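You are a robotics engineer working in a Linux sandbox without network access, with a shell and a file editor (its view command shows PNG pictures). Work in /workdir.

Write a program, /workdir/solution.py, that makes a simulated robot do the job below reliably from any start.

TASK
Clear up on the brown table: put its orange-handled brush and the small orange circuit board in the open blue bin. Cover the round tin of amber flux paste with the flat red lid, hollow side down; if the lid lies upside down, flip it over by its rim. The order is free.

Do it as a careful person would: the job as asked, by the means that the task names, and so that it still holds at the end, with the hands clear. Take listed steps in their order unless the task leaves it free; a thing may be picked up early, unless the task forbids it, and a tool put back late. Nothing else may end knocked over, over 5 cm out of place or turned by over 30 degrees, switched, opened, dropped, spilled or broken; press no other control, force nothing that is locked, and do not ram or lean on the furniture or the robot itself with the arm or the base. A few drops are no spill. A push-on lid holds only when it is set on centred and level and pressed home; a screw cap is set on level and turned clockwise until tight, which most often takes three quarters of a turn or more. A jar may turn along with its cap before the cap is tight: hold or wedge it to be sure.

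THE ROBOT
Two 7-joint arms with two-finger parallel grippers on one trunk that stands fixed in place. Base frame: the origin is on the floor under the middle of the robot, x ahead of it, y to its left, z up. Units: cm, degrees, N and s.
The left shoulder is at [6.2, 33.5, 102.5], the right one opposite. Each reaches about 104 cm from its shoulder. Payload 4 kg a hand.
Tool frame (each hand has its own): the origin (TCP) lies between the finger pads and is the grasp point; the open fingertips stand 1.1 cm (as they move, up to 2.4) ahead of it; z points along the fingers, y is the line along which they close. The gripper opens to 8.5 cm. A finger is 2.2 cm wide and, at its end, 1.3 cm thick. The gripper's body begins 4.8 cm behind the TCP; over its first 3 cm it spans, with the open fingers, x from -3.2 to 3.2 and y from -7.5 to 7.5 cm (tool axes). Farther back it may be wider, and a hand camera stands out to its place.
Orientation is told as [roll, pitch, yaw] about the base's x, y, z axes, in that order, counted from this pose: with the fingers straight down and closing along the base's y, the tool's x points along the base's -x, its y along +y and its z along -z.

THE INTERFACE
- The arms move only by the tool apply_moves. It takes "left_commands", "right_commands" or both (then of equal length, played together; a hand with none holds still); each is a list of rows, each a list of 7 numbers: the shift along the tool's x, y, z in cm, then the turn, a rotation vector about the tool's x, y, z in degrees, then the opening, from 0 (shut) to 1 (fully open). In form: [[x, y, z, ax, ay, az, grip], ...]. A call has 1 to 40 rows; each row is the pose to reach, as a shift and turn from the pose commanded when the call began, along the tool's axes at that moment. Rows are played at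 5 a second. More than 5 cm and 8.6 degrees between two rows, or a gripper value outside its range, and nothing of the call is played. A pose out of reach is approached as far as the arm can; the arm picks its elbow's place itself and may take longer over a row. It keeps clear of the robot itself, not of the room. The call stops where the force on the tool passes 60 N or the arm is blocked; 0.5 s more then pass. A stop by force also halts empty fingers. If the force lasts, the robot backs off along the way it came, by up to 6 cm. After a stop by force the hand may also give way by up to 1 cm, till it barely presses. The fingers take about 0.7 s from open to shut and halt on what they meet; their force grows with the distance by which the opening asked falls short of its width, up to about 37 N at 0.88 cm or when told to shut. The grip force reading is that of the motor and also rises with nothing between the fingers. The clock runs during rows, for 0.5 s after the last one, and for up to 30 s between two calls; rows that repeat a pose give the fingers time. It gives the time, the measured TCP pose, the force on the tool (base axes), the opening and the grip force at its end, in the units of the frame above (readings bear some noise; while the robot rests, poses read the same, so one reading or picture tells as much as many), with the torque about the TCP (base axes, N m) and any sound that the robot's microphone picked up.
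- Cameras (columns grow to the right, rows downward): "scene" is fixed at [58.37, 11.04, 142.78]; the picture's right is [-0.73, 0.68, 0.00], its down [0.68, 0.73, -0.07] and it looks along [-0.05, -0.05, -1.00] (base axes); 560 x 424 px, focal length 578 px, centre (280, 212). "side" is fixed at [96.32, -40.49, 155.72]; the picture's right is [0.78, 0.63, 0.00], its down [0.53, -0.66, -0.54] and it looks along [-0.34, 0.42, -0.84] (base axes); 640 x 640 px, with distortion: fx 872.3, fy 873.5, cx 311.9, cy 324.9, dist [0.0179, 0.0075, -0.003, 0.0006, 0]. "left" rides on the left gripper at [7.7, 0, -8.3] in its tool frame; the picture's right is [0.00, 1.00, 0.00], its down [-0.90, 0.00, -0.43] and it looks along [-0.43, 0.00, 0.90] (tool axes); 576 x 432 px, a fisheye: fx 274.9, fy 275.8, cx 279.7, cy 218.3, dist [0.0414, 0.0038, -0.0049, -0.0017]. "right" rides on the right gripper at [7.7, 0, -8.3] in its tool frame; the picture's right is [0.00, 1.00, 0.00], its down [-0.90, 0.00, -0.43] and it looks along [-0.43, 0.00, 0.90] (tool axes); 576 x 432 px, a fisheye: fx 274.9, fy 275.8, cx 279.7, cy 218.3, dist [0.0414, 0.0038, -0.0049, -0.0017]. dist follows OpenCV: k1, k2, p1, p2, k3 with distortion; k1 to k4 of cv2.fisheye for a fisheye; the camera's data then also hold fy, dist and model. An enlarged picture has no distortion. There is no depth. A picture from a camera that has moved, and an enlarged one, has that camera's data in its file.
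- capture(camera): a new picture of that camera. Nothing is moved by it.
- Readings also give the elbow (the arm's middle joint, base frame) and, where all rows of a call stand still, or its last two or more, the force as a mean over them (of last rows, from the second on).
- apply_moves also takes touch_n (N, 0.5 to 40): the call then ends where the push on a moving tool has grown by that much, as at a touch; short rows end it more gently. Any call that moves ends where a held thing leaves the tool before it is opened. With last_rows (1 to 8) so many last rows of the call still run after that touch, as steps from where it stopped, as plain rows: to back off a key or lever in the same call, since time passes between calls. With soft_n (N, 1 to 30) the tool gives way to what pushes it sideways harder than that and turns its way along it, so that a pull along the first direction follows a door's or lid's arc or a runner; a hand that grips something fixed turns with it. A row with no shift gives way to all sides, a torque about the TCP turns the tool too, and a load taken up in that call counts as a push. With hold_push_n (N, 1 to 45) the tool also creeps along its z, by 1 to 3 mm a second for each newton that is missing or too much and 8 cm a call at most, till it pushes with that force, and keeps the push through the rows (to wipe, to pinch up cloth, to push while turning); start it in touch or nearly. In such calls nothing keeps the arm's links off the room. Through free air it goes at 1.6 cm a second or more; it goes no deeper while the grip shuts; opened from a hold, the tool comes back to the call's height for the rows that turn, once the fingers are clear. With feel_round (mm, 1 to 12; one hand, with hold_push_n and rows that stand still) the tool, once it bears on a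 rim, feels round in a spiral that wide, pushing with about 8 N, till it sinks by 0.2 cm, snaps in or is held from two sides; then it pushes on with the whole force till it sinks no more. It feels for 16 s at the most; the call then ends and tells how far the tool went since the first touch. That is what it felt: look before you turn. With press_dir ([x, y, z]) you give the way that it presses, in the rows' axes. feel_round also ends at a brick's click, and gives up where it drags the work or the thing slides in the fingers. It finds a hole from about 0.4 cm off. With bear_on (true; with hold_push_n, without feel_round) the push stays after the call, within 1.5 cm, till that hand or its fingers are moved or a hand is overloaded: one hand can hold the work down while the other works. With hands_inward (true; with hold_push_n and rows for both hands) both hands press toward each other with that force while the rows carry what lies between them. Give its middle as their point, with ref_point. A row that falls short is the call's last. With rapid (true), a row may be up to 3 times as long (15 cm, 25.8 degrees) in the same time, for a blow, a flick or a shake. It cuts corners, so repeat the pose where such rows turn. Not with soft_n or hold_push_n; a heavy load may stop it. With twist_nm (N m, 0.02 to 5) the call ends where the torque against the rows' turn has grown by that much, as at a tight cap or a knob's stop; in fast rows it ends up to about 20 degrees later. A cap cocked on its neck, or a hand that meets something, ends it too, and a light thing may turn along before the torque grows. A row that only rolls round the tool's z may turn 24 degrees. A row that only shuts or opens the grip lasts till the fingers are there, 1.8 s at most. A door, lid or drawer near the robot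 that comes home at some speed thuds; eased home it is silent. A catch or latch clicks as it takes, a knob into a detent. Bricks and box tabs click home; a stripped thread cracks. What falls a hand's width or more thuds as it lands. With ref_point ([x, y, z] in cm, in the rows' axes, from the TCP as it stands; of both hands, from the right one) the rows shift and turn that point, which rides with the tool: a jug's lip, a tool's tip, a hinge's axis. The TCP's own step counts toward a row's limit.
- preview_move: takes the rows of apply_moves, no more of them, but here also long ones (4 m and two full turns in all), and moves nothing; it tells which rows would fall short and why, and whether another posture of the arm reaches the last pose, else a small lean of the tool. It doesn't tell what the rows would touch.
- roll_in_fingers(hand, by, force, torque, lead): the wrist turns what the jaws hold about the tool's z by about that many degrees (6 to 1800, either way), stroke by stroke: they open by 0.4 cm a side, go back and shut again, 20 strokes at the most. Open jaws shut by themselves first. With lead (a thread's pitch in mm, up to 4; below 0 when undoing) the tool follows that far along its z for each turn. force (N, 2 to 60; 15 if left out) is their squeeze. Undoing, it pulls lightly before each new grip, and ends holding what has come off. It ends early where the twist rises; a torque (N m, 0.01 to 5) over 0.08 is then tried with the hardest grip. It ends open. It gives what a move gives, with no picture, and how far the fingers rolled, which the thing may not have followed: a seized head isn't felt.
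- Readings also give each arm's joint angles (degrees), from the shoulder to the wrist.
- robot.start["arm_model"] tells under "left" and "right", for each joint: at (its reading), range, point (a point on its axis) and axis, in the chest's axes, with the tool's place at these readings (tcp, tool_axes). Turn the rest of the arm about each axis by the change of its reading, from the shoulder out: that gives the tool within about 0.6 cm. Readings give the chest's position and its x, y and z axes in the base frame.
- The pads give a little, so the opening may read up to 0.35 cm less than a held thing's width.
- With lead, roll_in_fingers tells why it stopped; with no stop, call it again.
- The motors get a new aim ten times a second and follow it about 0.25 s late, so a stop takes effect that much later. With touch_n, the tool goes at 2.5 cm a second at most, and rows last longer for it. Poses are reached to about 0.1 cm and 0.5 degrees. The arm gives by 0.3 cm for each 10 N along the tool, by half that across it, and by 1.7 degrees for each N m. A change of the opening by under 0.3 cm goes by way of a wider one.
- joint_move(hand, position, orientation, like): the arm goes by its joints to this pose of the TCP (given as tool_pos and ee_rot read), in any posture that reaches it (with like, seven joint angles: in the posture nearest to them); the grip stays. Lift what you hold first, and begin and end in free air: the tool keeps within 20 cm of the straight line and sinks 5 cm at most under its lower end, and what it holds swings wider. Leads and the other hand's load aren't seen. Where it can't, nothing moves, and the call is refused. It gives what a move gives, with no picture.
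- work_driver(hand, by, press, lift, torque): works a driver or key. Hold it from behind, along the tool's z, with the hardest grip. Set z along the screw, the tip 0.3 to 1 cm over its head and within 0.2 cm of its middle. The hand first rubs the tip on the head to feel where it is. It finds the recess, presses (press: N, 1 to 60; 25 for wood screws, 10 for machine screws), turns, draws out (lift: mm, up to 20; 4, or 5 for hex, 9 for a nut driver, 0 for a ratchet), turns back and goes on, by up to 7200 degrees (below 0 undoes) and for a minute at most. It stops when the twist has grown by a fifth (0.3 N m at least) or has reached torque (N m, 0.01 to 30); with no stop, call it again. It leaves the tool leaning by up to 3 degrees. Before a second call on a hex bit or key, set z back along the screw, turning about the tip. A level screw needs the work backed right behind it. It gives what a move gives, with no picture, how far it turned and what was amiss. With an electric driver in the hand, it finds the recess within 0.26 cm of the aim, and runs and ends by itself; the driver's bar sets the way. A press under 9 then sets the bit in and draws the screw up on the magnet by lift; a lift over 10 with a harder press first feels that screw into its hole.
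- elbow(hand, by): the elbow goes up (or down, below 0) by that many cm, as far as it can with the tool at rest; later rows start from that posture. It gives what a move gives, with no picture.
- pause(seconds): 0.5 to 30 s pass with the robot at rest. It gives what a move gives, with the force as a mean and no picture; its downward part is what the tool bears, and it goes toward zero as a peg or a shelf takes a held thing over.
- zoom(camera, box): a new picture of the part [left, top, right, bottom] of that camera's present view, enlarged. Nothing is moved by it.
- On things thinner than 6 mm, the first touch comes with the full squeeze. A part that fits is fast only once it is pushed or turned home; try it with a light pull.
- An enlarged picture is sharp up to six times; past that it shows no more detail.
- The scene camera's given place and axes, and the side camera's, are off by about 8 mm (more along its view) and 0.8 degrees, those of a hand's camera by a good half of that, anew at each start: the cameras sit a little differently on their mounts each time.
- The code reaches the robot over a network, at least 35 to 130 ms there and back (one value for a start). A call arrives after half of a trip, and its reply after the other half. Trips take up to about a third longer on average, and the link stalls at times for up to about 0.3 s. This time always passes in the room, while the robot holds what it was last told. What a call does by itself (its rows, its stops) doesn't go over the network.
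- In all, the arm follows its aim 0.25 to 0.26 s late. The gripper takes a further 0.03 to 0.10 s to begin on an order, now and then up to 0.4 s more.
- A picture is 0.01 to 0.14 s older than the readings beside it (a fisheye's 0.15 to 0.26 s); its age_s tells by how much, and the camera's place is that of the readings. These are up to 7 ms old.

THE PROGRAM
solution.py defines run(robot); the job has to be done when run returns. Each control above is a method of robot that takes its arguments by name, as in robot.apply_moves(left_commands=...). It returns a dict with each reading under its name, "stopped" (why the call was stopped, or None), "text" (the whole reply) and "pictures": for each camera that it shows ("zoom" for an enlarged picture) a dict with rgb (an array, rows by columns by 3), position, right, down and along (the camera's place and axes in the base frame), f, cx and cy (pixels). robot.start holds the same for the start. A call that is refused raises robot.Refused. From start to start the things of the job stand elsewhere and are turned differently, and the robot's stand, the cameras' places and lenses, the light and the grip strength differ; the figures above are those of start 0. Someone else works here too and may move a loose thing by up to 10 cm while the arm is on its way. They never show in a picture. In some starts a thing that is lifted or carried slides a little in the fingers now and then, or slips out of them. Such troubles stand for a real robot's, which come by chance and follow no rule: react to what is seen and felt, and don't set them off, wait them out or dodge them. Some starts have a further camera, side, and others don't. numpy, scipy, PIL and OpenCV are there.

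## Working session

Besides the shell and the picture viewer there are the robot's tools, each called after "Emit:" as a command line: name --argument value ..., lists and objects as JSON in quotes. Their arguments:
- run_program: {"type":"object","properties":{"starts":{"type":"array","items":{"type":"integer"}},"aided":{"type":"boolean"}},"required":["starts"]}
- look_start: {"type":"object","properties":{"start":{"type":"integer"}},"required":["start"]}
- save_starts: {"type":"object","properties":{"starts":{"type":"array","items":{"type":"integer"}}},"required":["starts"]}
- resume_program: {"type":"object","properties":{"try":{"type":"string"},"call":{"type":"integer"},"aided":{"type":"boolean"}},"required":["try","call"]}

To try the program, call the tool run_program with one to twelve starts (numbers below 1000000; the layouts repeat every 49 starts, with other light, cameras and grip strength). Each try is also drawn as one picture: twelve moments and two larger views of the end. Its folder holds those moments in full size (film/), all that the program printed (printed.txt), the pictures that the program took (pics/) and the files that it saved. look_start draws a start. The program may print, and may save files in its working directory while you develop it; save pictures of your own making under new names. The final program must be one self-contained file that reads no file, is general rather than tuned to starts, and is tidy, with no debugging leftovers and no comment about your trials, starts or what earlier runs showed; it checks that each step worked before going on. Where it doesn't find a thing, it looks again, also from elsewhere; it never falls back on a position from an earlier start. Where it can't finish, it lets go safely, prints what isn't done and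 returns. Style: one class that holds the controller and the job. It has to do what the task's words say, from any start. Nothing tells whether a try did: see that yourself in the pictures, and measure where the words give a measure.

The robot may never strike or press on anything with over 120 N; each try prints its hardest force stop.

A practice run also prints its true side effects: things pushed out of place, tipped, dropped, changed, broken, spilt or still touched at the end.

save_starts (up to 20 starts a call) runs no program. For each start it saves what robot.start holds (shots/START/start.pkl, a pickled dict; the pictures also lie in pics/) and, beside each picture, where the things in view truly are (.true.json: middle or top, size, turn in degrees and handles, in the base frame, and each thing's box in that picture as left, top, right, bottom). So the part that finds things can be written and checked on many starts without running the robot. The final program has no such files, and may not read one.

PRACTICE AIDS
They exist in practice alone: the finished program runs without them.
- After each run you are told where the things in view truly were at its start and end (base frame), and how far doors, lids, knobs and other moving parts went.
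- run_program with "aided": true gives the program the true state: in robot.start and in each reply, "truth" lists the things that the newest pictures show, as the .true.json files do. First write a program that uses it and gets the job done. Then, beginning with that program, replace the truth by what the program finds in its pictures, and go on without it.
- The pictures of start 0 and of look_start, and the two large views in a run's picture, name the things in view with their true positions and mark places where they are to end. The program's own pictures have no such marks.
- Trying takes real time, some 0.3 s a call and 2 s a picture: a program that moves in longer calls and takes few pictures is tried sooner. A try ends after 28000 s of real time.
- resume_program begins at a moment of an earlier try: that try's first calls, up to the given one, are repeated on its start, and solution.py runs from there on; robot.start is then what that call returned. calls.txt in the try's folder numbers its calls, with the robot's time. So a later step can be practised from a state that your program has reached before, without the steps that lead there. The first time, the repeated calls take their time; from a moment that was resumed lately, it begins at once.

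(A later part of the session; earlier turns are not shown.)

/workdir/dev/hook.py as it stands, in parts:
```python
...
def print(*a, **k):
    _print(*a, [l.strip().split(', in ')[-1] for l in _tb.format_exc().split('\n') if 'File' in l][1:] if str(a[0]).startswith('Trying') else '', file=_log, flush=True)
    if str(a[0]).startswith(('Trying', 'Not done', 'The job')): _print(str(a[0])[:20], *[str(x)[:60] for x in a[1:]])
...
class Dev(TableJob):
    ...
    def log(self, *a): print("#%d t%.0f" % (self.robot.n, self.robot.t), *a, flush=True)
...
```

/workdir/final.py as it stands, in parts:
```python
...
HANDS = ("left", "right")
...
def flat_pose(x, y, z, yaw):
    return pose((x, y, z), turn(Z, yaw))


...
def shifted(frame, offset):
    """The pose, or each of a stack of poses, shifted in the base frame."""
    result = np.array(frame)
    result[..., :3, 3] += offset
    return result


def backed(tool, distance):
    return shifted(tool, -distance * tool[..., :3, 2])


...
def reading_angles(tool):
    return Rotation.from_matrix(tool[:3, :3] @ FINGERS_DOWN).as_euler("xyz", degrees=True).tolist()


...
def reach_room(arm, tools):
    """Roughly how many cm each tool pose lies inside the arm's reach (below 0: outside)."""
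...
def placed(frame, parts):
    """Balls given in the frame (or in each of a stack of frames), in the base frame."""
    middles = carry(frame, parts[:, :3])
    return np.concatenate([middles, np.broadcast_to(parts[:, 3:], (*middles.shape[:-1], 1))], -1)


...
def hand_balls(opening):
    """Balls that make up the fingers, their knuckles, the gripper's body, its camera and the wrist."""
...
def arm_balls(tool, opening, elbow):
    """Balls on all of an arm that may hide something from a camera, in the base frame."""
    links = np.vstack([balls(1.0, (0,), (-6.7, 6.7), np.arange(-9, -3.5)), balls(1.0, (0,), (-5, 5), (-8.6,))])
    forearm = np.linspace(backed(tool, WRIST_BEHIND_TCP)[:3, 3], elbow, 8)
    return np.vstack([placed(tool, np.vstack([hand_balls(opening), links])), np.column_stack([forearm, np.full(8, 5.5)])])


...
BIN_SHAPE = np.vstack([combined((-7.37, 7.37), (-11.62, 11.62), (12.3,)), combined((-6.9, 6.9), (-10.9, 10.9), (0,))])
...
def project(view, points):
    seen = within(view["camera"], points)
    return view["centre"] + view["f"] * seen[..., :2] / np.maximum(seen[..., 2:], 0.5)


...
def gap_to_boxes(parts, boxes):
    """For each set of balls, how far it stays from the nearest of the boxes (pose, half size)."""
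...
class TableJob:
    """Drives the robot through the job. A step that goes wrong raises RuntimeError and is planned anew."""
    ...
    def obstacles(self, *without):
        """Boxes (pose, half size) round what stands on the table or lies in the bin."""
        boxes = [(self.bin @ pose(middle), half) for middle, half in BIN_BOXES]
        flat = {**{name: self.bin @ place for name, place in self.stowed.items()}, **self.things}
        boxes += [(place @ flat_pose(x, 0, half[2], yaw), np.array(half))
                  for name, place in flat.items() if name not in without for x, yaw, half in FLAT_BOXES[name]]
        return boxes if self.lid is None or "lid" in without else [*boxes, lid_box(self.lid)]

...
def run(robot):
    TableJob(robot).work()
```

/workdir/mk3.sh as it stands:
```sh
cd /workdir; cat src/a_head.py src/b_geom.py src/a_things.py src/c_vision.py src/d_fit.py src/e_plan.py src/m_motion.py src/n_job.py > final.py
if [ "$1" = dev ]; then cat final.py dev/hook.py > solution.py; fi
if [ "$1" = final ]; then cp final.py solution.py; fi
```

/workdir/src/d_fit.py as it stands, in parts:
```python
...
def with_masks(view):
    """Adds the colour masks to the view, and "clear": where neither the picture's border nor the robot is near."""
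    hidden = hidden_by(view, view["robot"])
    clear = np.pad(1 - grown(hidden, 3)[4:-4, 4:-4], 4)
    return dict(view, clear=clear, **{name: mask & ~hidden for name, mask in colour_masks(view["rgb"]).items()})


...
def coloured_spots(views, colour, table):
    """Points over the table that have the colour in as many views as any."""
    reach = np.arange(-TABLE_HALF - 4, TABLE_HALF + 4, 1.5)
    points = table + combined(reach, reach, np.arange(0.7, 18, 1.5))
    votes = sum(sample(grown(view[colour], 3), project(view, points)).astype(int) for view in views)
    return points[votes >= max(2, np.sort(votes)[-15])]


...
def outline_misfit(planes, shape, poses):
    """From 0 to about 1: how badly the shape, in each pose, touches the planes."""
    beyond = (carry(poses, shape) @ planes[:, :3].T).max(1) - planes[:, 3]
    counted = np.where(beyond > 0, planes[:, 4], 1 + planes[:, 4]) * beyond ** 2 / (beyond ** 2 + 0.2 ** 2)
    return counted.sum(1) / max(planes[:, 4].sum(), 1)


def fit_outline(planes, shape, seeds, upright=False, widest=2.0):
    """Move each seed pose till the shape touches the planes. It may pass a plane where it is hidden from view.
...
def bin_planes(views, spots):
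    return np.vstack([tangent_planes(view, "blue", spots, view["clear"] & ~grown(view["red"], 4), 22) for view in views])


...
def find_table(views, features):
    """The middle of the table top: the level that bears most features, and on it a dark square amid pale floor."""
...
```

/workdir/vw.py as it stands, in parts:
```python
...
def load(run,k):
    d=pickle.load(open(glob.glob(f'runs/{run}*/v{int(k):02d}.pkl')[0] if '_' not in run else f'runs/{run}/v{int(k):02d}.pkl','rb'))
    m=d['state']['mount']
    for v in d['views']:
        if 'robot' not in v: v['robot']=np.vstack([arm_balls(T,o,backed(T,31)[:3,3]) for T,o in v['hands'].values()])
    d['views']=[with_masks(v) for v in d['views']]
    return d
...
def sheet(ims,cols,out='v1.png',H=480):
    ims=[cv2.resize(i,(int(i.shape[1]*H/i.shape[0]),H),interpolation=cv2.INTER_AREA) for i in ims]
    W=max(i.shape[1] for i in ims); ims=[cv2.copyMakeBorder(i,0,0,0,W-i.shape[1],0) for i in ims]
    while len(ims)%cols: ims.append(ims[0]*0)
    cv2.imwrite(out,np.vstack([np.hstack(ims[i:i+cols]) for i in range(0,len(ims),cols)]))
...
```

```bash
cd /workdir && cat > t11.py <<'E'
exec(open('vw.py').read().split("if __name__")[0])
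D=pickle.load(open('dev/D.pkl','rb')); d=D[4]
V=[with_masks(dict(v,robot=np.vstack([arm_balls(T,o,backed(T,31)[:3,3]) for T,o in v["hands"].values()]))) for v in d["views"]]
table=find_table(V,d['feat']); spots=coloured_spots(V,'blue',table); print(len(spots),spots.min(0),spots.max(0))
pl=bin_planes(V,spots); seeds=[flat_pose(*spots.mean(0)[:2], table[2], yaw) for yaw in range(0, 180, 20)]
P,m=fit_outline(pl,BIN_SHAPE,seeds,upright=True); print(m,P[:,:2,3].T); t=d['truth']['parts bin']; T=flat_pose(*t['centre'][:2],38,t['yaw']); print(outline_misfit(pl,BIN_SHAPE,T[None]))
ims=[]
for v in V:
    im=v['rgb'][...,::-1].copy(); cs,_=cv2.findContours(v['blue'],cv2.RETR_LIST,cv2.CHAIN_APPROX_NONE); cv2.drawContours(im,cs,-1,(0,255,0),1)
    for p in project(v,spots): cv2.circle(im,p.astype(int).tolist(),1,(0,255,255),-1)
    ims.append(im)
sheet(ims,3,H=380)
E
python3 t11.py
```

```text
103 [66.15  0.4  38.62] [76.65 18.4  47.62]
[0.55 0.55 0.55 0.55 0.56 1.16 1.16 1.29 1.36] [[73.5  73.5  73.5  73.5  73.5  72.56 72.56 72.99 73.23]
 [12.59 12.59 12.59 12.59 12.6  12.09 12.09 12.64 12.07]]
[1.28]
```

View /workdir/v1.png

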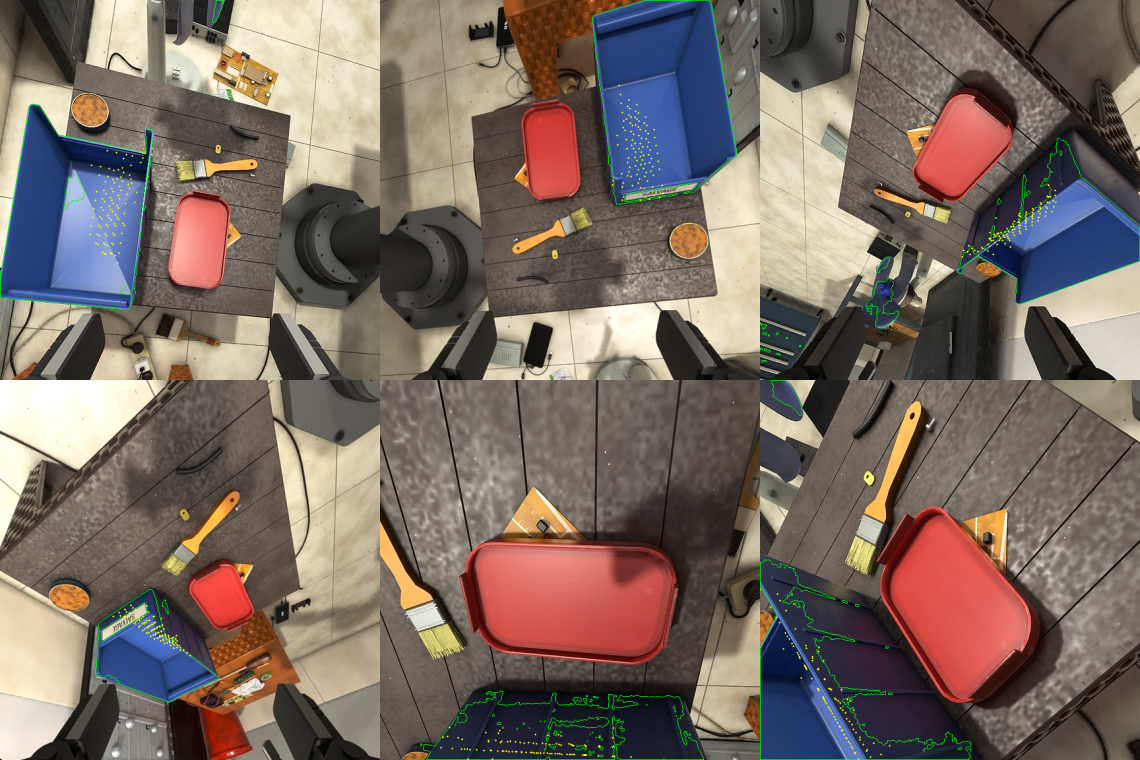

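Emit:
run_program --starts '[0,3,4,7,14,21,28,48]' --aided true

```text
start 0: the program ran to its end; ended at 298 s after 197 calls; force stops 0; side effects: none; picture: runs/018_start0/film.png
truly, at the start (base frame, cm): flat brush middle [49.1, 2.7, 38.5], turned 16.0 degrees; parts bin middle [66.4, 21.8, 44.2], turned -102.0 degrees; audio board middle [69.9, 6.4, 38.7], turned 82.0 degrees; lid middle [67.4, 21.6, 39.2], turned 12.0 degrees; tin of flux paste middle [68.7, -7.9, 38.8], turned 70.0 degrees; piece of sleeving middle [44.7, -5.4, 38.3]; brass lug middle [49.5, -1.2, 38.1], turned -89.0 degrees
truly, at the end (base frame, cm): flat brush middle [66.9, 22.1, 38.9], turned 6.0 degrees; parts bin middle [67.1, 22.2, 44.2], turned -100.0 degrees; audio board middle [63.9, 24.0, 39.8], turned 101.0 degrees; lid middle [68.8, -7.6, 39.8], turned -12.0 degrees; tin of flux paste middle [68.7, -7.9, 38.8], turned 70.0 degrees; fan rotor middle [56.3, -38.0, 39.4], turned to -0.0 degrees (shut 0.0, open 360.0); piece of sleeving middle [44.7, -5.4, 38.3]
truly, parts that move: fan rotor turns from 0 (shut) to 360 (open) degrees: -0 at the start, -0 to -0 on the way, -0 at the end; fan head turns from 0 (shut) to 25 (open) degrees: -0 at the start, -0 to -0 on the way, -0 at the end; small pliers handle turns from 0 (shut) to 30 (open) degrees: 0 at the start, 0 to 0 on the way, 0 at the end
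Trying again: the lid or something beside it has been moved
The job is done.

start 3: the program ran to its end; ended at 251 s after 141 calls; force stops 0; side effects: none; picture: runs/018_start3/film.png
truly, at the start (base frame, cm): flat brush middle [54.1, 2.7, 38.5], turned 16.0 degrees; parts bin middle [67.1, 21.4, 44.2], turned 81.0 degrees; audio board middle [59.1, -7.6, 38.7], turned -99.0 degrees; lid middle [63.5, 18.5, 46.5], turned -99.0 degrees; tin of flux paste middle [69.5, -2.6, 38.8], turned 84.0 degrees; piece of sleeving middle [49.7, -5.4, 38.3]; brass lug middle [54.5, -1.2, 38.1], turned -89.0 degrees; screw middle [47.2, 2.6, 38.3], turned -170.0 degrees; fan rotor middle [61.3, -38.0, 39.4], turned to -0.0 degrees (shut 0.0, open 360.0)
truly, at the end (base frame, cm): flat brush middle [67.3, 22.3, 38.9], turned 6.0 degrees; parts bin middle [67.1, 21.4, 44.2], turned 81.0 degrees; audio board middle [65.7, 21.5, 40.1], turned -69.0 degrees; lid middle [69.5, -2.2, 39.8], turned 115.0 degrees; tin of flux paste middle [69.5, -2.6, 38.8], turned 84.0 degrees; piece of sleeving middle [49.7, -5.4, 38.3]; fan rotor middle [61.3, -38.0, 39.4], turned to -0.0 degrees (shut 0.0, open 360.0); brass lug middle [54.5, -1.2, 38.1], turned -89.0 degrees
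truly, parts that move: fan rotor turns from 0 (shut) to 360 (open) degrees: -0 at the start, -0 to -0 on the way, -0 at the end; fan head turns from 0 (shut) to 25 (open) degrees: -0 at the start, -0 to -0 on the way, -0 at the end; small pliers handle turns from 0 (shut) to 30 (open) degrees: 0 at the start, 0 to 0 on the way, 0 at the end
The job is done.

start 4: the program ran to its end; ended at 534 s after 343 calls; force stops 0; side effects: none; picture: runs/018_start4/film.png
truly, at the start (base frame, cm): flat brush middle [54.1, -2.3, 38.5], turned 16.0 degrees; parts bin middle [73.5, 12.5, 44.2], turned 0.0 degrees; audio board middle [53.8, 11.5, 38.7], turned 137.0 degrees; lid middle [56.4, 12.3, 39.8], turned -92.0 degrees; tin of flux paste middle [77.8, -7.2, 38.8], turned -19.0 degrees; piece of sleeving middle [49.7, -10.4, 38.3]; brass lug middle [54.5, -6.2, 38.1], turned -89.0 degrees; screw middle [47.2, -2.4, 38.3], turned -170.0 degrees
truly, at the end (base frame, cm): flat brush middle [75.1, 11.4, 38.9], turned 106.0 degrees; parts bin middle [73.5, 12.5, 44.2], turned 0.0 degrees; audio board middle [73.2, 15.6, 40.2], turned 90.0 degrees; lid middle [50.7, 10.3, 39.8], turned 59.0 degrees; tin of flux paste middle [77.8, -7.2, 38.8], turned -19.0 degrees; piece of sleeving middle [49.7, -10.4, 38.3]; brass lug middle [54.5, -6.2, 38.1], turned -89.0 degrees; screw middle [47.1, -2.4, 38.3], turned -176.0 degrees
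truly, parts that move: fan rotor turns from 0 (shut) to 360 (open) degrees: -0 at the start, -0 to -0 on the way, -0 at the end; fan head turns from 0 (shut) to 25 (open) degrees: -0 at the start, -0 to -0 on the way, -0 at the end
Trying again: the left hand did not arrive (stopped in row 2 (left hand): 
Trying again: the fingers met something too early
Trying again: the fingers met something too early
Trying again: the fingers met something too early
Trying again: the fingers met something too early
Trying again: the fingers met something too early
Trying again: the fingers met something too early
Trying again: the brush has left the fingers
Not done: the brush

start 7: the program ran to its end; ended at 482 s after 304 calls; force stops 0; side effects: none; picture: runs/018_start7/film.png
truly, at the start (base frame, cm): flat brush middle [54.1, -7.3, 38.5], turned 16.0 degrees; parts bin middle [74.6, 9.3, 44.2], turned 169.0 degrees; audio board middle [77.8, -18.8, 38.7], turned 82.0 degrees; lid middle [54.5, 7.3, 39.9], turned -112.0 degrees; tin of flux paste middle [55.8, 1.9, 38.8], turned -29.0 degrees; piece of sleeving middle [49.7, -15.4, 38.3]; brass lug middle [54.5, -11.2, 38.1], turned -89.0 degrees; fan rotor middle [61.3, -48.0, 39.4], turned to -0.0 degrees (shut 0.0, open 360.0)
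truly, at the end (base frame, cm): flat brush middle [74.9, 9.0, 38.9], turned 93.0 degrees; parts bin middle [74.6, 9.3, 44.2], turned 169.0 degrees; audio board middle [76.4, 12.0, 40.2], turned 78.0 degrees; lid middle [55.7, 2.2, 39.8], turned -114.0 degrees; tin of flux paste middle [55.8, 1.9, 38.8], turned -29.0 degrees; piece of sleeving middle [49.7, -15.4, 38.3]; brass lug middle [54.5, -11.2, 38.1], turned -89.0 degrees; screw middle [47.2, -7.4, 38.3], turned -170.0 degrees
truly, parts that move: fan rotor turns from 0 (shut) to 360 (open) degrees: -0 at the start, -0 to -0 on the way, -0 at the end; fan head turns from 0 (shut) to 25 (open) degrees: -0 at the start, -0 to -0 on the way, -0 at the end
Trying again: the fingers shut on 0.00 cm, not on 6.30 cm
Trying again: the fingers shut on 2.44 cm, not on 6.30 cm
Trying again: the fingers shut on 1.82 cm, not on 6.30 cm
The job is done.

start 14: the program ran to its end; ended at 289 s after 187 calls; force stops 0; side effects: none; picture: runs/018_start14/film.png
truly, at the start (base frame, cm): flat brush middle [49.1, -2.3, 38.5], turned 16.0 degrees; parts bin middle [63.2, 16.7, 44.2], turned -116.0 degrees; audio board middle [60.4, -13.8, 38.7], turned -84.0 degrees; lid middle [65.1, 15.5, 39.2], turned -35.0 degrees; tin of flux paste middle [66.8, -4.5, 38.8], turned 76.0 degrees; piece of sleeving middle [44.7, -10.4, 38.3]; brass lug middle [49.5, -6.2, 38.1], turned -89.0 degrees; fan rotor middle [56.3, -43.0, 39.4], turned to -0.0 degrees (shut 0.0, open 360.0)
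truly, at the end (base frame, cm): flat brush middle [63.4, 17.6, 38.9], turned -9.0 degrees; parts bin middle [63.2, 16.7, 44.2], turned -115.0 degrees; audio board middle [59.3, 20.8, 39.8], turned -91.0 degrees; lid middle [66.8, -4.5, 39.8], turned -36.0 degrees; tin of flux paste middle [66.8, -4.5, 38.8], turned 76.0 degrees; piece of sleeving middle [44.7, -10.4, 38.3]; brass lug middle [49.5, -6.2, 38.1], turned -89.0 degrees; fan rotor middle [56.3, -43.0, 39.4], turned to -0.0 degrees (shut 0.0, open 360.0); screw middle [42.2, -2.4, 38.3], turned -170.0 degrees
truly, parts that move: fan rotor turns from 0 (shut) to 360 (open) degrees: -0 at the start, -0 to -0 on the way, -0 at the end; small pliers handle turns from 0 (shut) to 30 (open) degrees: 0 at the start, 0 to 0 on the way, 0 at the end; fan head turns from 0 (shut) to 25 (open) degrees: -0 at the start, -0 to -0 on the way, -0 at the end
The job is done.

start 21: the program ran to its end; ended at 223 s after 138 calls; force stops 0; side effects: none; picture: runs/018_start21/film.png
truly, at the start (base frame, cm): flat brush middle [49.1, -2.3, 38.5], turned 16.0 degrees; parts bin middle [58.3, 16.5, 44.2], turned -107.0 degrees; audio board middle [59.5, -13.5, 38.7], turned 101.0 degrees; lid middle [59.1, 12.9, 46.6], turned -87.0 degrees; tin of flux paste middle [69.9, -9.5, 38.8], turned -85.0 degrees; fan rotor middle [56.3, -43.0, 39.4], turned to -0.0 degrees (shut 0.0, open 360.0); piece of sleeving middle [44.7, -10.4, 38.3]; brass lug middle [49.5, -6.2, 38.1], turned -89.0 degrees; fan head middle [63.5, -45.5, 37.3], turned to -0.0 degrees (shut 0.0, open 25.0); screw middle [42.2, -2.4, 38.3], turned -170.0 degrees
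truly, at the end (base frame, cm): flat brush middle [58.0, 16.4, 38.9], turned -2.0 degrees; parts bin middle [58.3, 16.5, 44.2], turned -107.0 degrees; audio board middle [55.3, 18.7, 39.8], turned 94.0 degrees; lid middle [70.6, -9.0, 39.8], turned 127.0 degrees; tin of flux paste middle [69.9, -9.5, 38.8], turned -85.0 degrees; piece of sleeving middle [44.7, -10.4, 38.3]; brass lug middle [49.5, -6.2, 38.1], turned -89.0 degrees; fan rotor middle [56.3, -43.0, 39.4], turned to -0.0 degrees (shut 0.0, open 360.0)
truly, parts that move: fan rotor turns from 0 (shut) to 360 (open) degrees: -0 at the start, -0 to -0 on the way, -0 at the end; fan head turns from 0 (shut) to 25 (open) degrees: -0 at the start, -0 to -0 on the way, -0 at the end; small pliers handle turns from 0 (shut) to 30 (open) degrees: 0 at the start, 0 to 0 on the way, 0 at the end
The job is done.

start 28: the program ran to its end; ended at 193 s after 171 calls; force stops 0; side effects: none; picture: runs/018_start28/film.png
truly, at the start (base frame, cm): flat brush middle [49.1, 2.7, 38.5], turned 16.0 degrees; parts bin middle [64.3, 21.4, 44.2], turned 74.0 degrees; audio board middle [40.7, 14.3, 38.7], turned -153.0 degrees; lid middle [57.5, 19.2, 46.7], turned -106.0 degrees; tin of flux paste middle [62.9, -5.1, 38.8], turned -115.0 degrees; piece of sleeving middle [44.7, -5.4, 38.3]; brass lug middle [49.5, -1.2, 38.1], turned -89.0 degrees
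truly, at the end (base frame, cm): flat brush middle [49.1, 2.7, 38.5], turned 16.0 degrees; parts bin middle [64.3, 21.4, 44.2], turned 74.0 degrees; audio board middle [40.7, 14.3, 38.7], turned -153.0 degrees; lid middle [57.5, 19.2, 46.7], turned -106.0 degrees; tin of flux paste middle [62.9, -5.1, 38.8], turned -115.0 degrees; fan rotor middle [56.3, -38.0, 39.4], turned to -0.0 degrees (shut 0.0, open 360.0); piece of sleeving middle [44.7, -5.4, 38.3]; brass lug middle [49.5, -1.2, 38.1], turned -89.0 degrees
truly, parts that move: fan rotor turns from 0 (shut) to 360 (open) degrees: -0 at the start, -0 to -0 on the way, -0 at the end; fan head turns from 0 (shut) to 25 (open) degrees: -0 at the start, -0 to -0 on the way, -0 at the end
Trying again: no hand gets to the lid
Trying again: no hand gets to the lid
Trying again: no hand gets to the lid
Trying again: no hand gets to the lid
Trying again: no hand gets to the lid
Trying again: no hand gets to the lid
Trying again: no hand gets to the lid
Trying again: no hand gets to the lid
Trying again: no hand gets to the lid
Trying again: no hand gets to the lid
Trying again: no hand gets to the lid
Trying again: no hand gets to the lid
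Trying again: no hand gets to the lid
Trying again: no hand gets to the lid
Trying again: no hand gets to the lid
Trying again: no hand gets to the lid
Not done: the board

start 48: the program ran to its end; ended at 236 s after 140 calls; force stops 0; side effects: none; picture: runs/018_start48/film.png
truly, at the start (base frame, cm): flat brush middle [49.1, -7.3, 38.5], turned 16.0 degrees; parts bin middle [65.8, 10.1, 44.2], turned -64.0 degrees; audio board middle [55.1, -12.5, 38.7], turned -89.0 degrees; lid middle [59.3, 7.5, 52.3], turned -90.0 degrees; tin of flux paste middle [65.5, -14.7, 38.8], turned -112.0 degrees; piece of sleeving middle [44.7, -15.4, 38.3]; brass lug middle [49.5, -11.2, 38.1], turned -89.0 degrees; screw middle [42.2, -7.3, 38.3], turned -170.0 degrees; fan rotor middle [56.3, -48.0, 39.4], turned to -0.0 degrees (shut 0.0, open 360.0)
truly, at the end (base frame, cm): flat brush middle [67.2, 8.3, 38.9], turned 19.0 degrees; parts bin middle [67.2, 8.4, 44.2], turned -70.0 degrees; audio board middle [66.2, 7.7, 40.1], turned -115.0 degrees; lid middle [66.1, -15.2, 39.6], turned -102.0 degrees; tin of flux paste middle [65.5, -14.7, 38.8], turned -112.0 degrees; piece of sleeving middle [44.7, -15.4, 38.3]; brass lug middle [49.5, -11.2, 38.1], turned -89.0 degrees; screw middle [42.2, -7.3, 38.3], turned -170.0 degrees
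truly, parts that move: fan rotor turns from 0 (shut) to 360 (open) degrees: -0 at the start, -0 to -0 on the way, -0 at the end; fan head turns from 0 (shut) to 25 (open) degrees: -0 at the start, -0 to -0 on the way, -0 at the end
The job is done.
```

```bash
cd /workdir && cat > lg.sh <<'E'
# lg.sh run [pattern] : compact log
grep -E "${2:-.}" runs/$1/log.txt | sed -e 's/ stowed.*clutter/ cl/' -e 's/ t[0-9]* / /' -e 's/ 3[78]\.[0-9] y/ y/g' -e 's/ t0\]/]/g' | cut -c1-${3:-190}
E
sh lg.sh 018_start4 'fetch|pinch|feel|felt|Trying|stop|lower|no travel' | head -48; sh lg.sh 018_start28 | head -4
```

```text
#21 fetch brush ['8.1 l T', '8.2 l T', '8.5 l T'] 
#30 pinch left tool [50.3 -3.4 40.1 y-164 t171] in thing [-4.12  0.    2.54] [-0.16  0.   -0.99] 
   #31 stop: stopped in row 2 (left hand): the force on the tool changed by as much as was asked; the c 
Trying again: the left hand did not arrive (stopped in row 2 (left hand): the force on the tool changed by as much as was asked; the commanded pose now lies on the row's line, as far along a
#41 fetch brush ['8.0 l T', '8.1 l T', '8.3 l T'] 
#48 pinch left tool [47.8 -4.2 40.1 y-163 t171] in thing [-2.12  0.    2.54] [-0.16  0.   -0.99] 
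#50   feel True short [ 0.12 -0.07  1.37] 
Trying again: the fingers met something too early ['fetch', 'fetch', 'pinch', 'pinch']
#60 fetch brush ['8.2 l T', '8.5 l T', '8.6 l T'] 
#67 pinch left tool [47.5 -4.3 40.0 y-163 t180] in thing [-2.5  0.   2.4] [ 0.  0. -1.] 
#69   feel True short [0.12 0.02 1.46] 
Trying again: the fingers met something too early ['fetch', 'fetch', 'pinch', 'pinch']
#79 fetch brush ['8.7 l T', '8.9 l T', '8.9 l T'] 
#86 pinch left tool [47.8 -4.2 40.1 y-163 t171] in thing [-2.12  0.    2.54] [-0.16  0.   -0.99] 
#88   feel True short [ 0.17 -0.09  1.31] 
Trying again: the fingers met something too early ['fetch', 'fetch', 'pinch', 'pinch']
#98 fetch brush ['8.1 l T', '8.5 l T', '9.4 l T'] 
#105 pinch left tool [48.9 -3.8 40.0 y-163 t180] in thing [-1.   0.   2.4] [ 0.  0. -1.] 
#107   feel True short [-0.05  0.07  1.47] 
Trying again: the fingers met something too early ['fetch', 'fetch', 'pinch', 'pinch']
#117 fetch brush ['8.5 l T', '8.6 l T', '8.6 l T'] 
#124 pinch left tool [47.5 -4.3 40.0 y-163 t180] in thing [-2.5  0.   2.4] [ 0.  0. -1.] 
#126   feel True short [ 0.01 -0.04  1.45] 
Trying again: the fingers met something too early ['fetch', 'fetch', 'pinch', 'pinch']
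#136 fetch brush ['8.6 l T', '9.6 l T', '9.7 l T'] 
#143 pinch left tool [49.2 -3.7 40.1 y-163 t171] in thing [-0.62  0.    2.54] [-0.16  0.   -0.99] 
#145   feel True short [0.1  0.12 1.13] 
Trying again: the fingers met something too early ['fetch', 'fetch', 'pinch', 'pinch']
#155 fetch brush ['8.1 l T', '8.7 l T', '9.2 l T'] 
#162 pinch left tool [49.2 -3.7 40.1 y-163 t171] in thing [-0.62  0.    2.54] [-0.16  0.   -0.99] 
#164   feel True short [0.18 0.05 1.05] 
#166   felt [0.1  0.03 0.64] w 1.71 
#178 lower brush [74.5 12.5 39.6 y105 t16] tool [74.0 12.2 42.2 y-77 t158] 
   #180 stop: stopped in row 11 (left hand): the held thing left the tool; the commanded pose is now the 
Trying again: the brush has left the fingers ['deliver', 'lower', 'lower', 'move', 'play', 'lose_load']
#191 fetch lid ['3.7 l H', '3.7 l H', '4.1 l H'] 
#198 pinch left tool [51.7 16.5 42.2 y-91 t175] in thing [ 4.2  -4.76 -2.2 ] [0. 0. 1.] 
#200   feel False short [-0.07  0.02 -0.03] 
#202   felt [-0.01  0.04 -0.53] w 0.36 
#219 pinch right tool [49.7 -1.9 67.6 y151 t89] in thing [-4.2  -5.06  2.45] [ 0.    0.36 -0.93] 
#221   feel False short [-0.01  0.02  0.02] 
#223   felt [0.18 0.49 0.01] w 1.40 
#247 lower lid [77.4 -7.5 40.1 y-36] tool [71.8 -9.7 42.6 y-35 t161] 
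#250   feel False short [0.01 0.   0.07] 
#263 fetch board ['12.2 l T', '12.7 l T', '13.2 l T'] 
#270 pinch left tool [55.9 13.5 39.7 y47 t171] in thing [2.72 0.   1.94] [ 0.16  0.   -0.99] 
#272   feel True short [-0.05 -0.12  0.26] 
#274   felt [ 0.02  0.02 -0.15] w 6.24 
#21 survey v3 bin[64.3 21.3 y73](e-0.03,-0.13) lid[57.6 19.0 46.4 y-107 t60](e0.06,-0.22,-0.31 t60) tin[63.0 -5.0 y0](e0.05,0.05) board[40.9 14.1 y117](e0.15,-0.15) brush[49.1 2.6 y17](e0.05
#21 fetch lid [] 
Trying again: no hand gets to the lid ['fetch', 'fetch']
#34 survey v5 bi li ti bo br cl 52 
```

```bash
cd /workdir && sh lg.sh 018_start4 'survey|glance|load' 250 | sed -n '1,5p;17,40p'; H=520 python3 vw.py 018_start4:4:0 018_start4:7:0 018_start28:3
```

```text
#21 survey v3 bin[73.6 12.5 y0](e0.08,0.03) lid[56.4 12.4 39.7 y89 t174](e-0.03,0.12,-0.14 t173) tin[78.0 -6.8 y0](e0.20,0.35) brush[54.3 -2.1 y17](e0.20,0.15) cl 167 
#29 glance v4 bi li tin[78.0 -6.7 y0](e0.20,0.45) br 
#41 survey v6 bi li tin[77.9 -7.3 y0](e0.10,-0.15) brush[49.8 -3.5 y17](e0.20,0.15) cl 138 
#47 glance v7 bi li ti br 
#60 survey v9 bi li ti br cl 137 
#173 glance v26 bi li tin[77.7 -7.0 y0](e-0.10,0.15) 
#178 glance v27 bi li ti 
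Trying again: the brush has left the fingers ['deliver', 'lower', 'lower', 'move', 'play', 'lose_load']
#191 survey v29 bin[73.4 12.5 y-0](e-0.14,-0.02) li ti cl 111 
#197 glance v30 bi li ti 
#207 load v31 True moved 0.32 cm 9.7 deg [56.1 12.7 54.6 y90 t174] (e-0.15,0.13,-0.27 t174) w 0.32 
#210 glance v32 bi ti board[53.8 10.9 y47](e-0.10,-0.45) 
#218 load v33 True moved 0.68 cm 5.1 deg [54.2 0.6 63.0 y151 t94] (e0.12,0.33,-0.31 t90) w 0.32 
#231 load v34 True moved 0.36 cm 10.9 deg [54.4 1.0 63.3 y-140 t84] (e-0.03,0.44,0.05 t85) w 1.36 
#236 load v35 True moved 0.78 cm 2.6 deg [77.9 -7.7 55.8 y-43 t3] (e-0.33,0.27,0.09 t2) w 1.28 
#239 glance v36 bi ti board[53.9 11.6 y47](e0.00,0.25) 
#244 load v37 True moved 0.21 cm 0.7 deg [77.5 -7.4 55.1 y-37] (e-0.09,0.25,-0.03 t1) w 1.28 
#247 glance v38 bi ti bo 
#263 survey v40 bi lid[77.4 -7.6 39.7 y143 t2](e-0.10,0.15,0.14 t2) bo cl 46 
#269 glance v41 bi li bo 
#281 glance v42 bi li 
#297 survey v44 bi li cl 50 
#305 glance v45 bi li 
#315 load v46 True moved 0.24 cm 3.2 deg [77.7 -7.8 55.1 y143 t3] (e0.07,-0.06,-0.18 t3) w 1.37 
#318 glance v47 bi 
#323 load v48 True moved 0.27 cm 2.2 deg [51.1 10.1 54.7 y62 t1] (e0.11,-0.13,-0.33 t0) w 1.37 
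#326 glance v49 bi 
#341 survey v51 bi lid[50.8 10.4 39.8 y59 t1](e0.14,0.06,0.05 t0) ti cl 53 
```

View /workdir/v1.png

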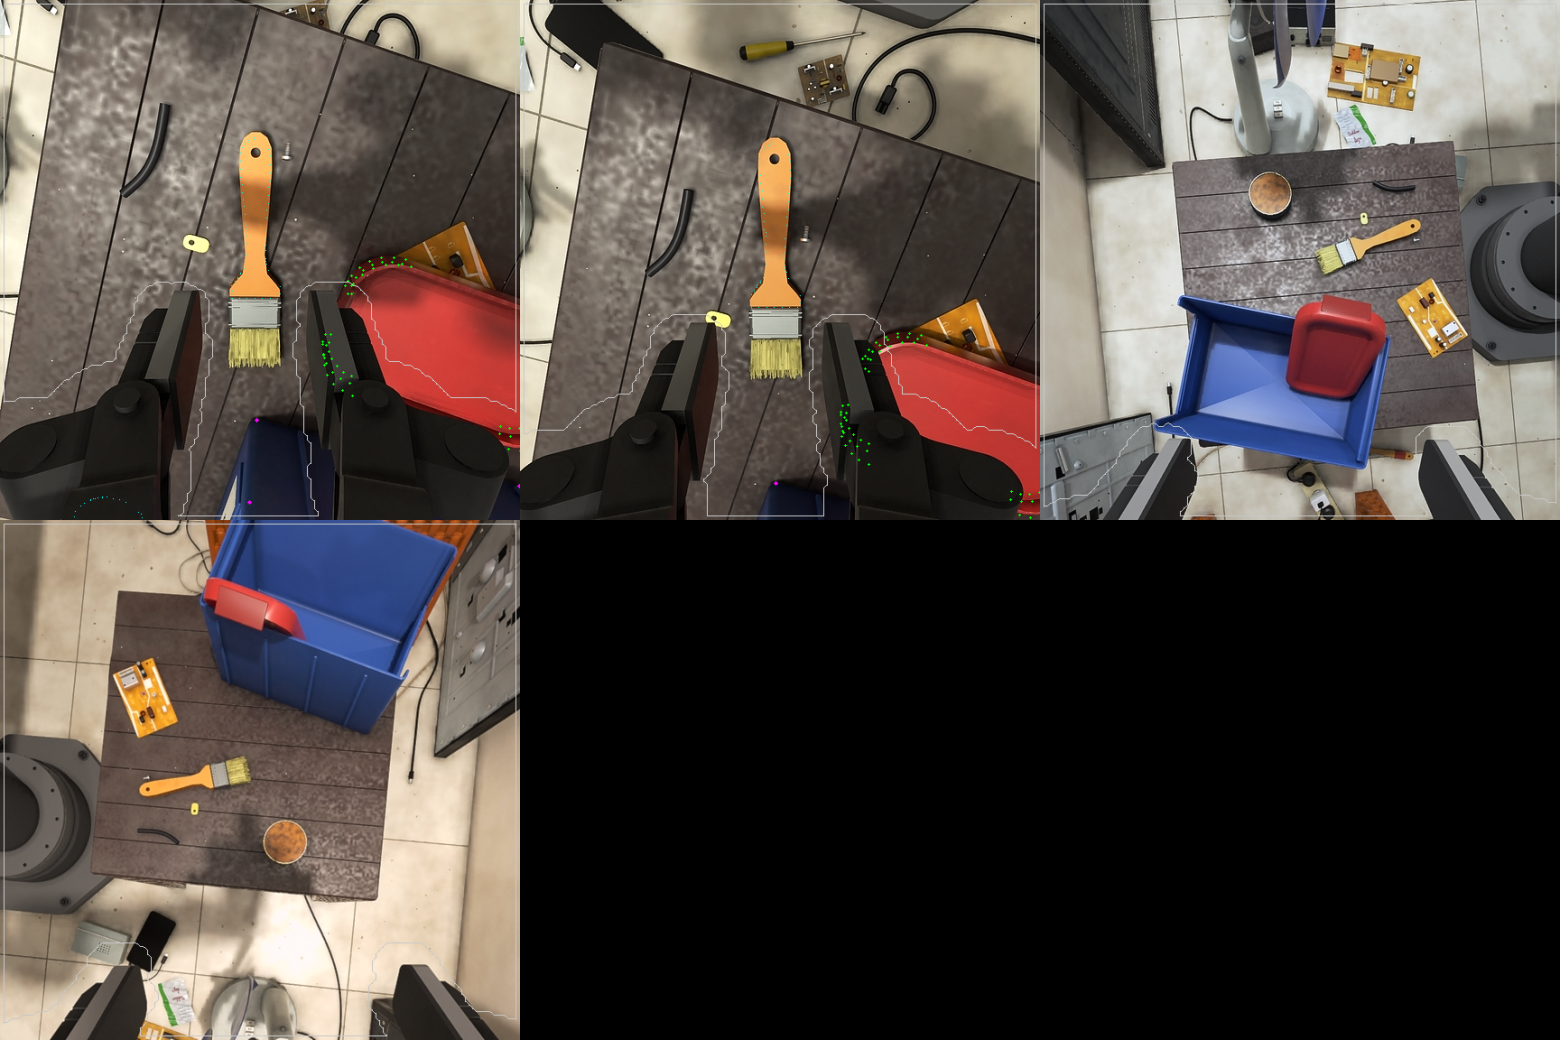

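```bash
cd /workdir && cat >> vw.py <<'E'
E
cat > dj.py <<'E'
exec(open('vw.py').read().split("if __name__")[0])
class R:
    class Refused(Exception): pass
def job(run,k):
    d=load(run,k); s=int(run.split('start')[1]); r=R(); r.start=pickle.load(open(f'shots/{s%49}/start.pkl','rb')); j=TableJob(r)
    for a,b in d['state'].items(): setattr(j,a,b)
    for h,(T,o) in d['views'][0]['hands'].items():
        j.aim[h]=T; j.reading=dict(j.reading,**{h+'_grip_width':o,h+'_tool_pos':T[:3,3],h+'_ee_rot':reading_angles(T)})
    return j,d
E
cat > t8.py <<'E'
exec(open('dj.py').read())
j,d=job('018_start28',5); print(j.lid)
for hand in HANDS:
  for g in j.grasps['lid'][:96]:
    T=j.lid@g['open']; r=[reach_room(j.arm[hand],x) for x in (T,backed(T,2.5),shifted(T,17*Z),shifted(T,12*Z))]; P=placed(T,hand_balls(g['opening'])); gap=gap_to_boxes(P,j.obstacles('lid'))
    if gap>-.6 and r[0]>-3 and g['open'][2,0]*g['open'][0,3]>=0: print(hand,g['shut'][:3,3],g['shut'][:3,2],np.round(r,1),round(gap,1))
E
python3 t8.py
```

```text
[[-0.15  0.96  0.25 57.56]
 [-0.47 -0.29  0.83 18.98]
 [ 0.87  0.    0.49 46.39]
 [ 0.    0.    0.    1.  ]]
left [ 2.1  -5.06  2.45] [ 0.    0.36 -0.93] [8.1 6.8 2.3 4. ] -0.3
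left [ 2.1  -5.06  2.45] [ 0.    0.36 -0.93] [8.1 6.8 2.3 4. ] -0.4
left [ 2.1  -5.3   2.21] [ 0.    0.47 -0.88] [9.1 8.5 4.5 6.1] -0.5
left [ 2.1  -5.3   2.21] [ 0.    0.47 -0.88] [9.1 8.5 4.5 6.1] -0.5
left [ 4.2  -4.43  2.83] [ 0.    0.07 -1.  ] [ 3.5  2.5 -2.9 -1.1] -0.0
left [ 4.2  -4.81  2.64] [ 0.    0.24 -0.97] [ 6.   4.8 -0.1  1.7] -0.1
left [ 4.2  -5.06  2.45] [ 0.    0.36 -0.93] [7.8 6.5 2.1 3.8] -0.2
left [ 4.2  -5.06  2.45] [ 0.    0.36 -0.93] [7.8 6.5 2.1 3.8] -0.3
left [ 4.2  -5.3   2.21] [ 0.    0.47 -0.88] [9.6 8.3 4.3 6. ] -0.4
left [ 4.2  -5.3   2.21] [ 0.    0.47 -0.88] [9.6 8.3 4.3 6. ] -0.4
left [8.13 0.   2.82] [-0.07  0.   -1.  ] [ 3.7  2.7 -2.7 -0.9] 1.4
left [8.13 0.   2.82] [-0.07  0.   -1.  ] [ 3.7  2.7 -2.7 -0.9] 1.4
left [8.51 0.   2.61] [-0.24  0.   -0.97] [ 5.6  4.5 -1.3  0.7] 1.6
left [8.51 0.   2.61] [-0.24  0.   -0.97] [ 5.6  4.5 -1.3  0.7] 1.6
left [8.76 0.   2.41] [-0.36  0.   -0.93] [ 7.   5.8 -0.4  1.7] 1.7
left [8.76 0.   2.41] [-0.36  0.   -0.93] [ 7.   5.8 -0.4  1.7] 1.7
left [9.   0.   2.15] [-0.47  0.   -0.88] [8.4 7.1 0.4 2.7] 1.7
left [9.   0.   2.15] [-0.47  0.   -0.88] [8.4 7.1 0.4 2.7] 1.7
```

```bash
cd /workdir; ls; wc -l src/*.py; cat mk3.sh; cat ed.py; cat lg.sh; cat dj.py
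```

```text
dev
dj.py
ed.py
final.py
lg.sh
mk.sh
mk2.sh
mk3.sh
mont.py
pics
pr.sh
runs
sheet.py
shots
solution.py
src
start0
t1.py
t10.py
t11.py
t2.py
t3.py
t4.py
t5.py
t6.py
t7.py
t8.py
t9.py
tab.py
tab2.py
v1.png
v2.png
v3.png
v4.png
vt.py
vw.py
   36 src/a_head.py
   96 src/a_things.py
  184 src/b_geom.py
   45 src/c_vision.py
  284 src/d_fit.py
   79 src/e_plan.py
  295 src/m_motion.py
  430 src/n_job.py
 1449 total
cd /workdir; cat src/a_head.py src/b_geom.py src/a_things.py src/c_vision.py src/d_fit.py src/e_plan.py src/m_motion.py src/n_job.py > final.py
if [ "$1" = dev ]; then cat final.py dev/hook.py > solution.py; fi
if [ "$1" = final ]; then cp final.py solution.py; fi
def sub(f,a,b,n=1):
    f='src/'+f+'.py'; s=open(f).read(); assert a in s,(f,a); open(f,'w').write(s.replace(a,b,n))
def block(f,a,b,new):
    f='src/'+f+'.py'; s=open(f).read(); i=s.index(a); j=s.index(b,i+1) if b else len(s); open(f,'w').write(s[:i]+new+s[j:])
# lg.sh run [pattern] : compact log
grep -E "${2:-.}" runs/$1/log.txt | sed -e 's/ stowed.*clutter/ cl/' -e 's/ t[0-9]* / /' -e 's/ 3[78]\.[0-9] y/ y/g' -e 's/ t0\]/]/g' | cut -c1-${3:-190}
exec(open('vw.py').read().split("if __name__")[0])
class R:
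    class Refused(Exception): pass
def job(run,k):
    d=load(run,k); s=int(run.split('start')[1]); r=R(); r.start=pickle.load(open(f'shots/{s%49}/start.pkl','rb')); j=TableJob(r)
    for a,b in d['state'].items(): setattr(j,a,b)
    for h,(T,o) in d['views'][0]['hands'].items():
        j.aim[h]=T; j.reading=dict(j.reading,**{h+'_grip_width':o,h+'_tool_pos':T[:3,3],h+'_ee_rot':reading_angles(T)})
    return j,d
```

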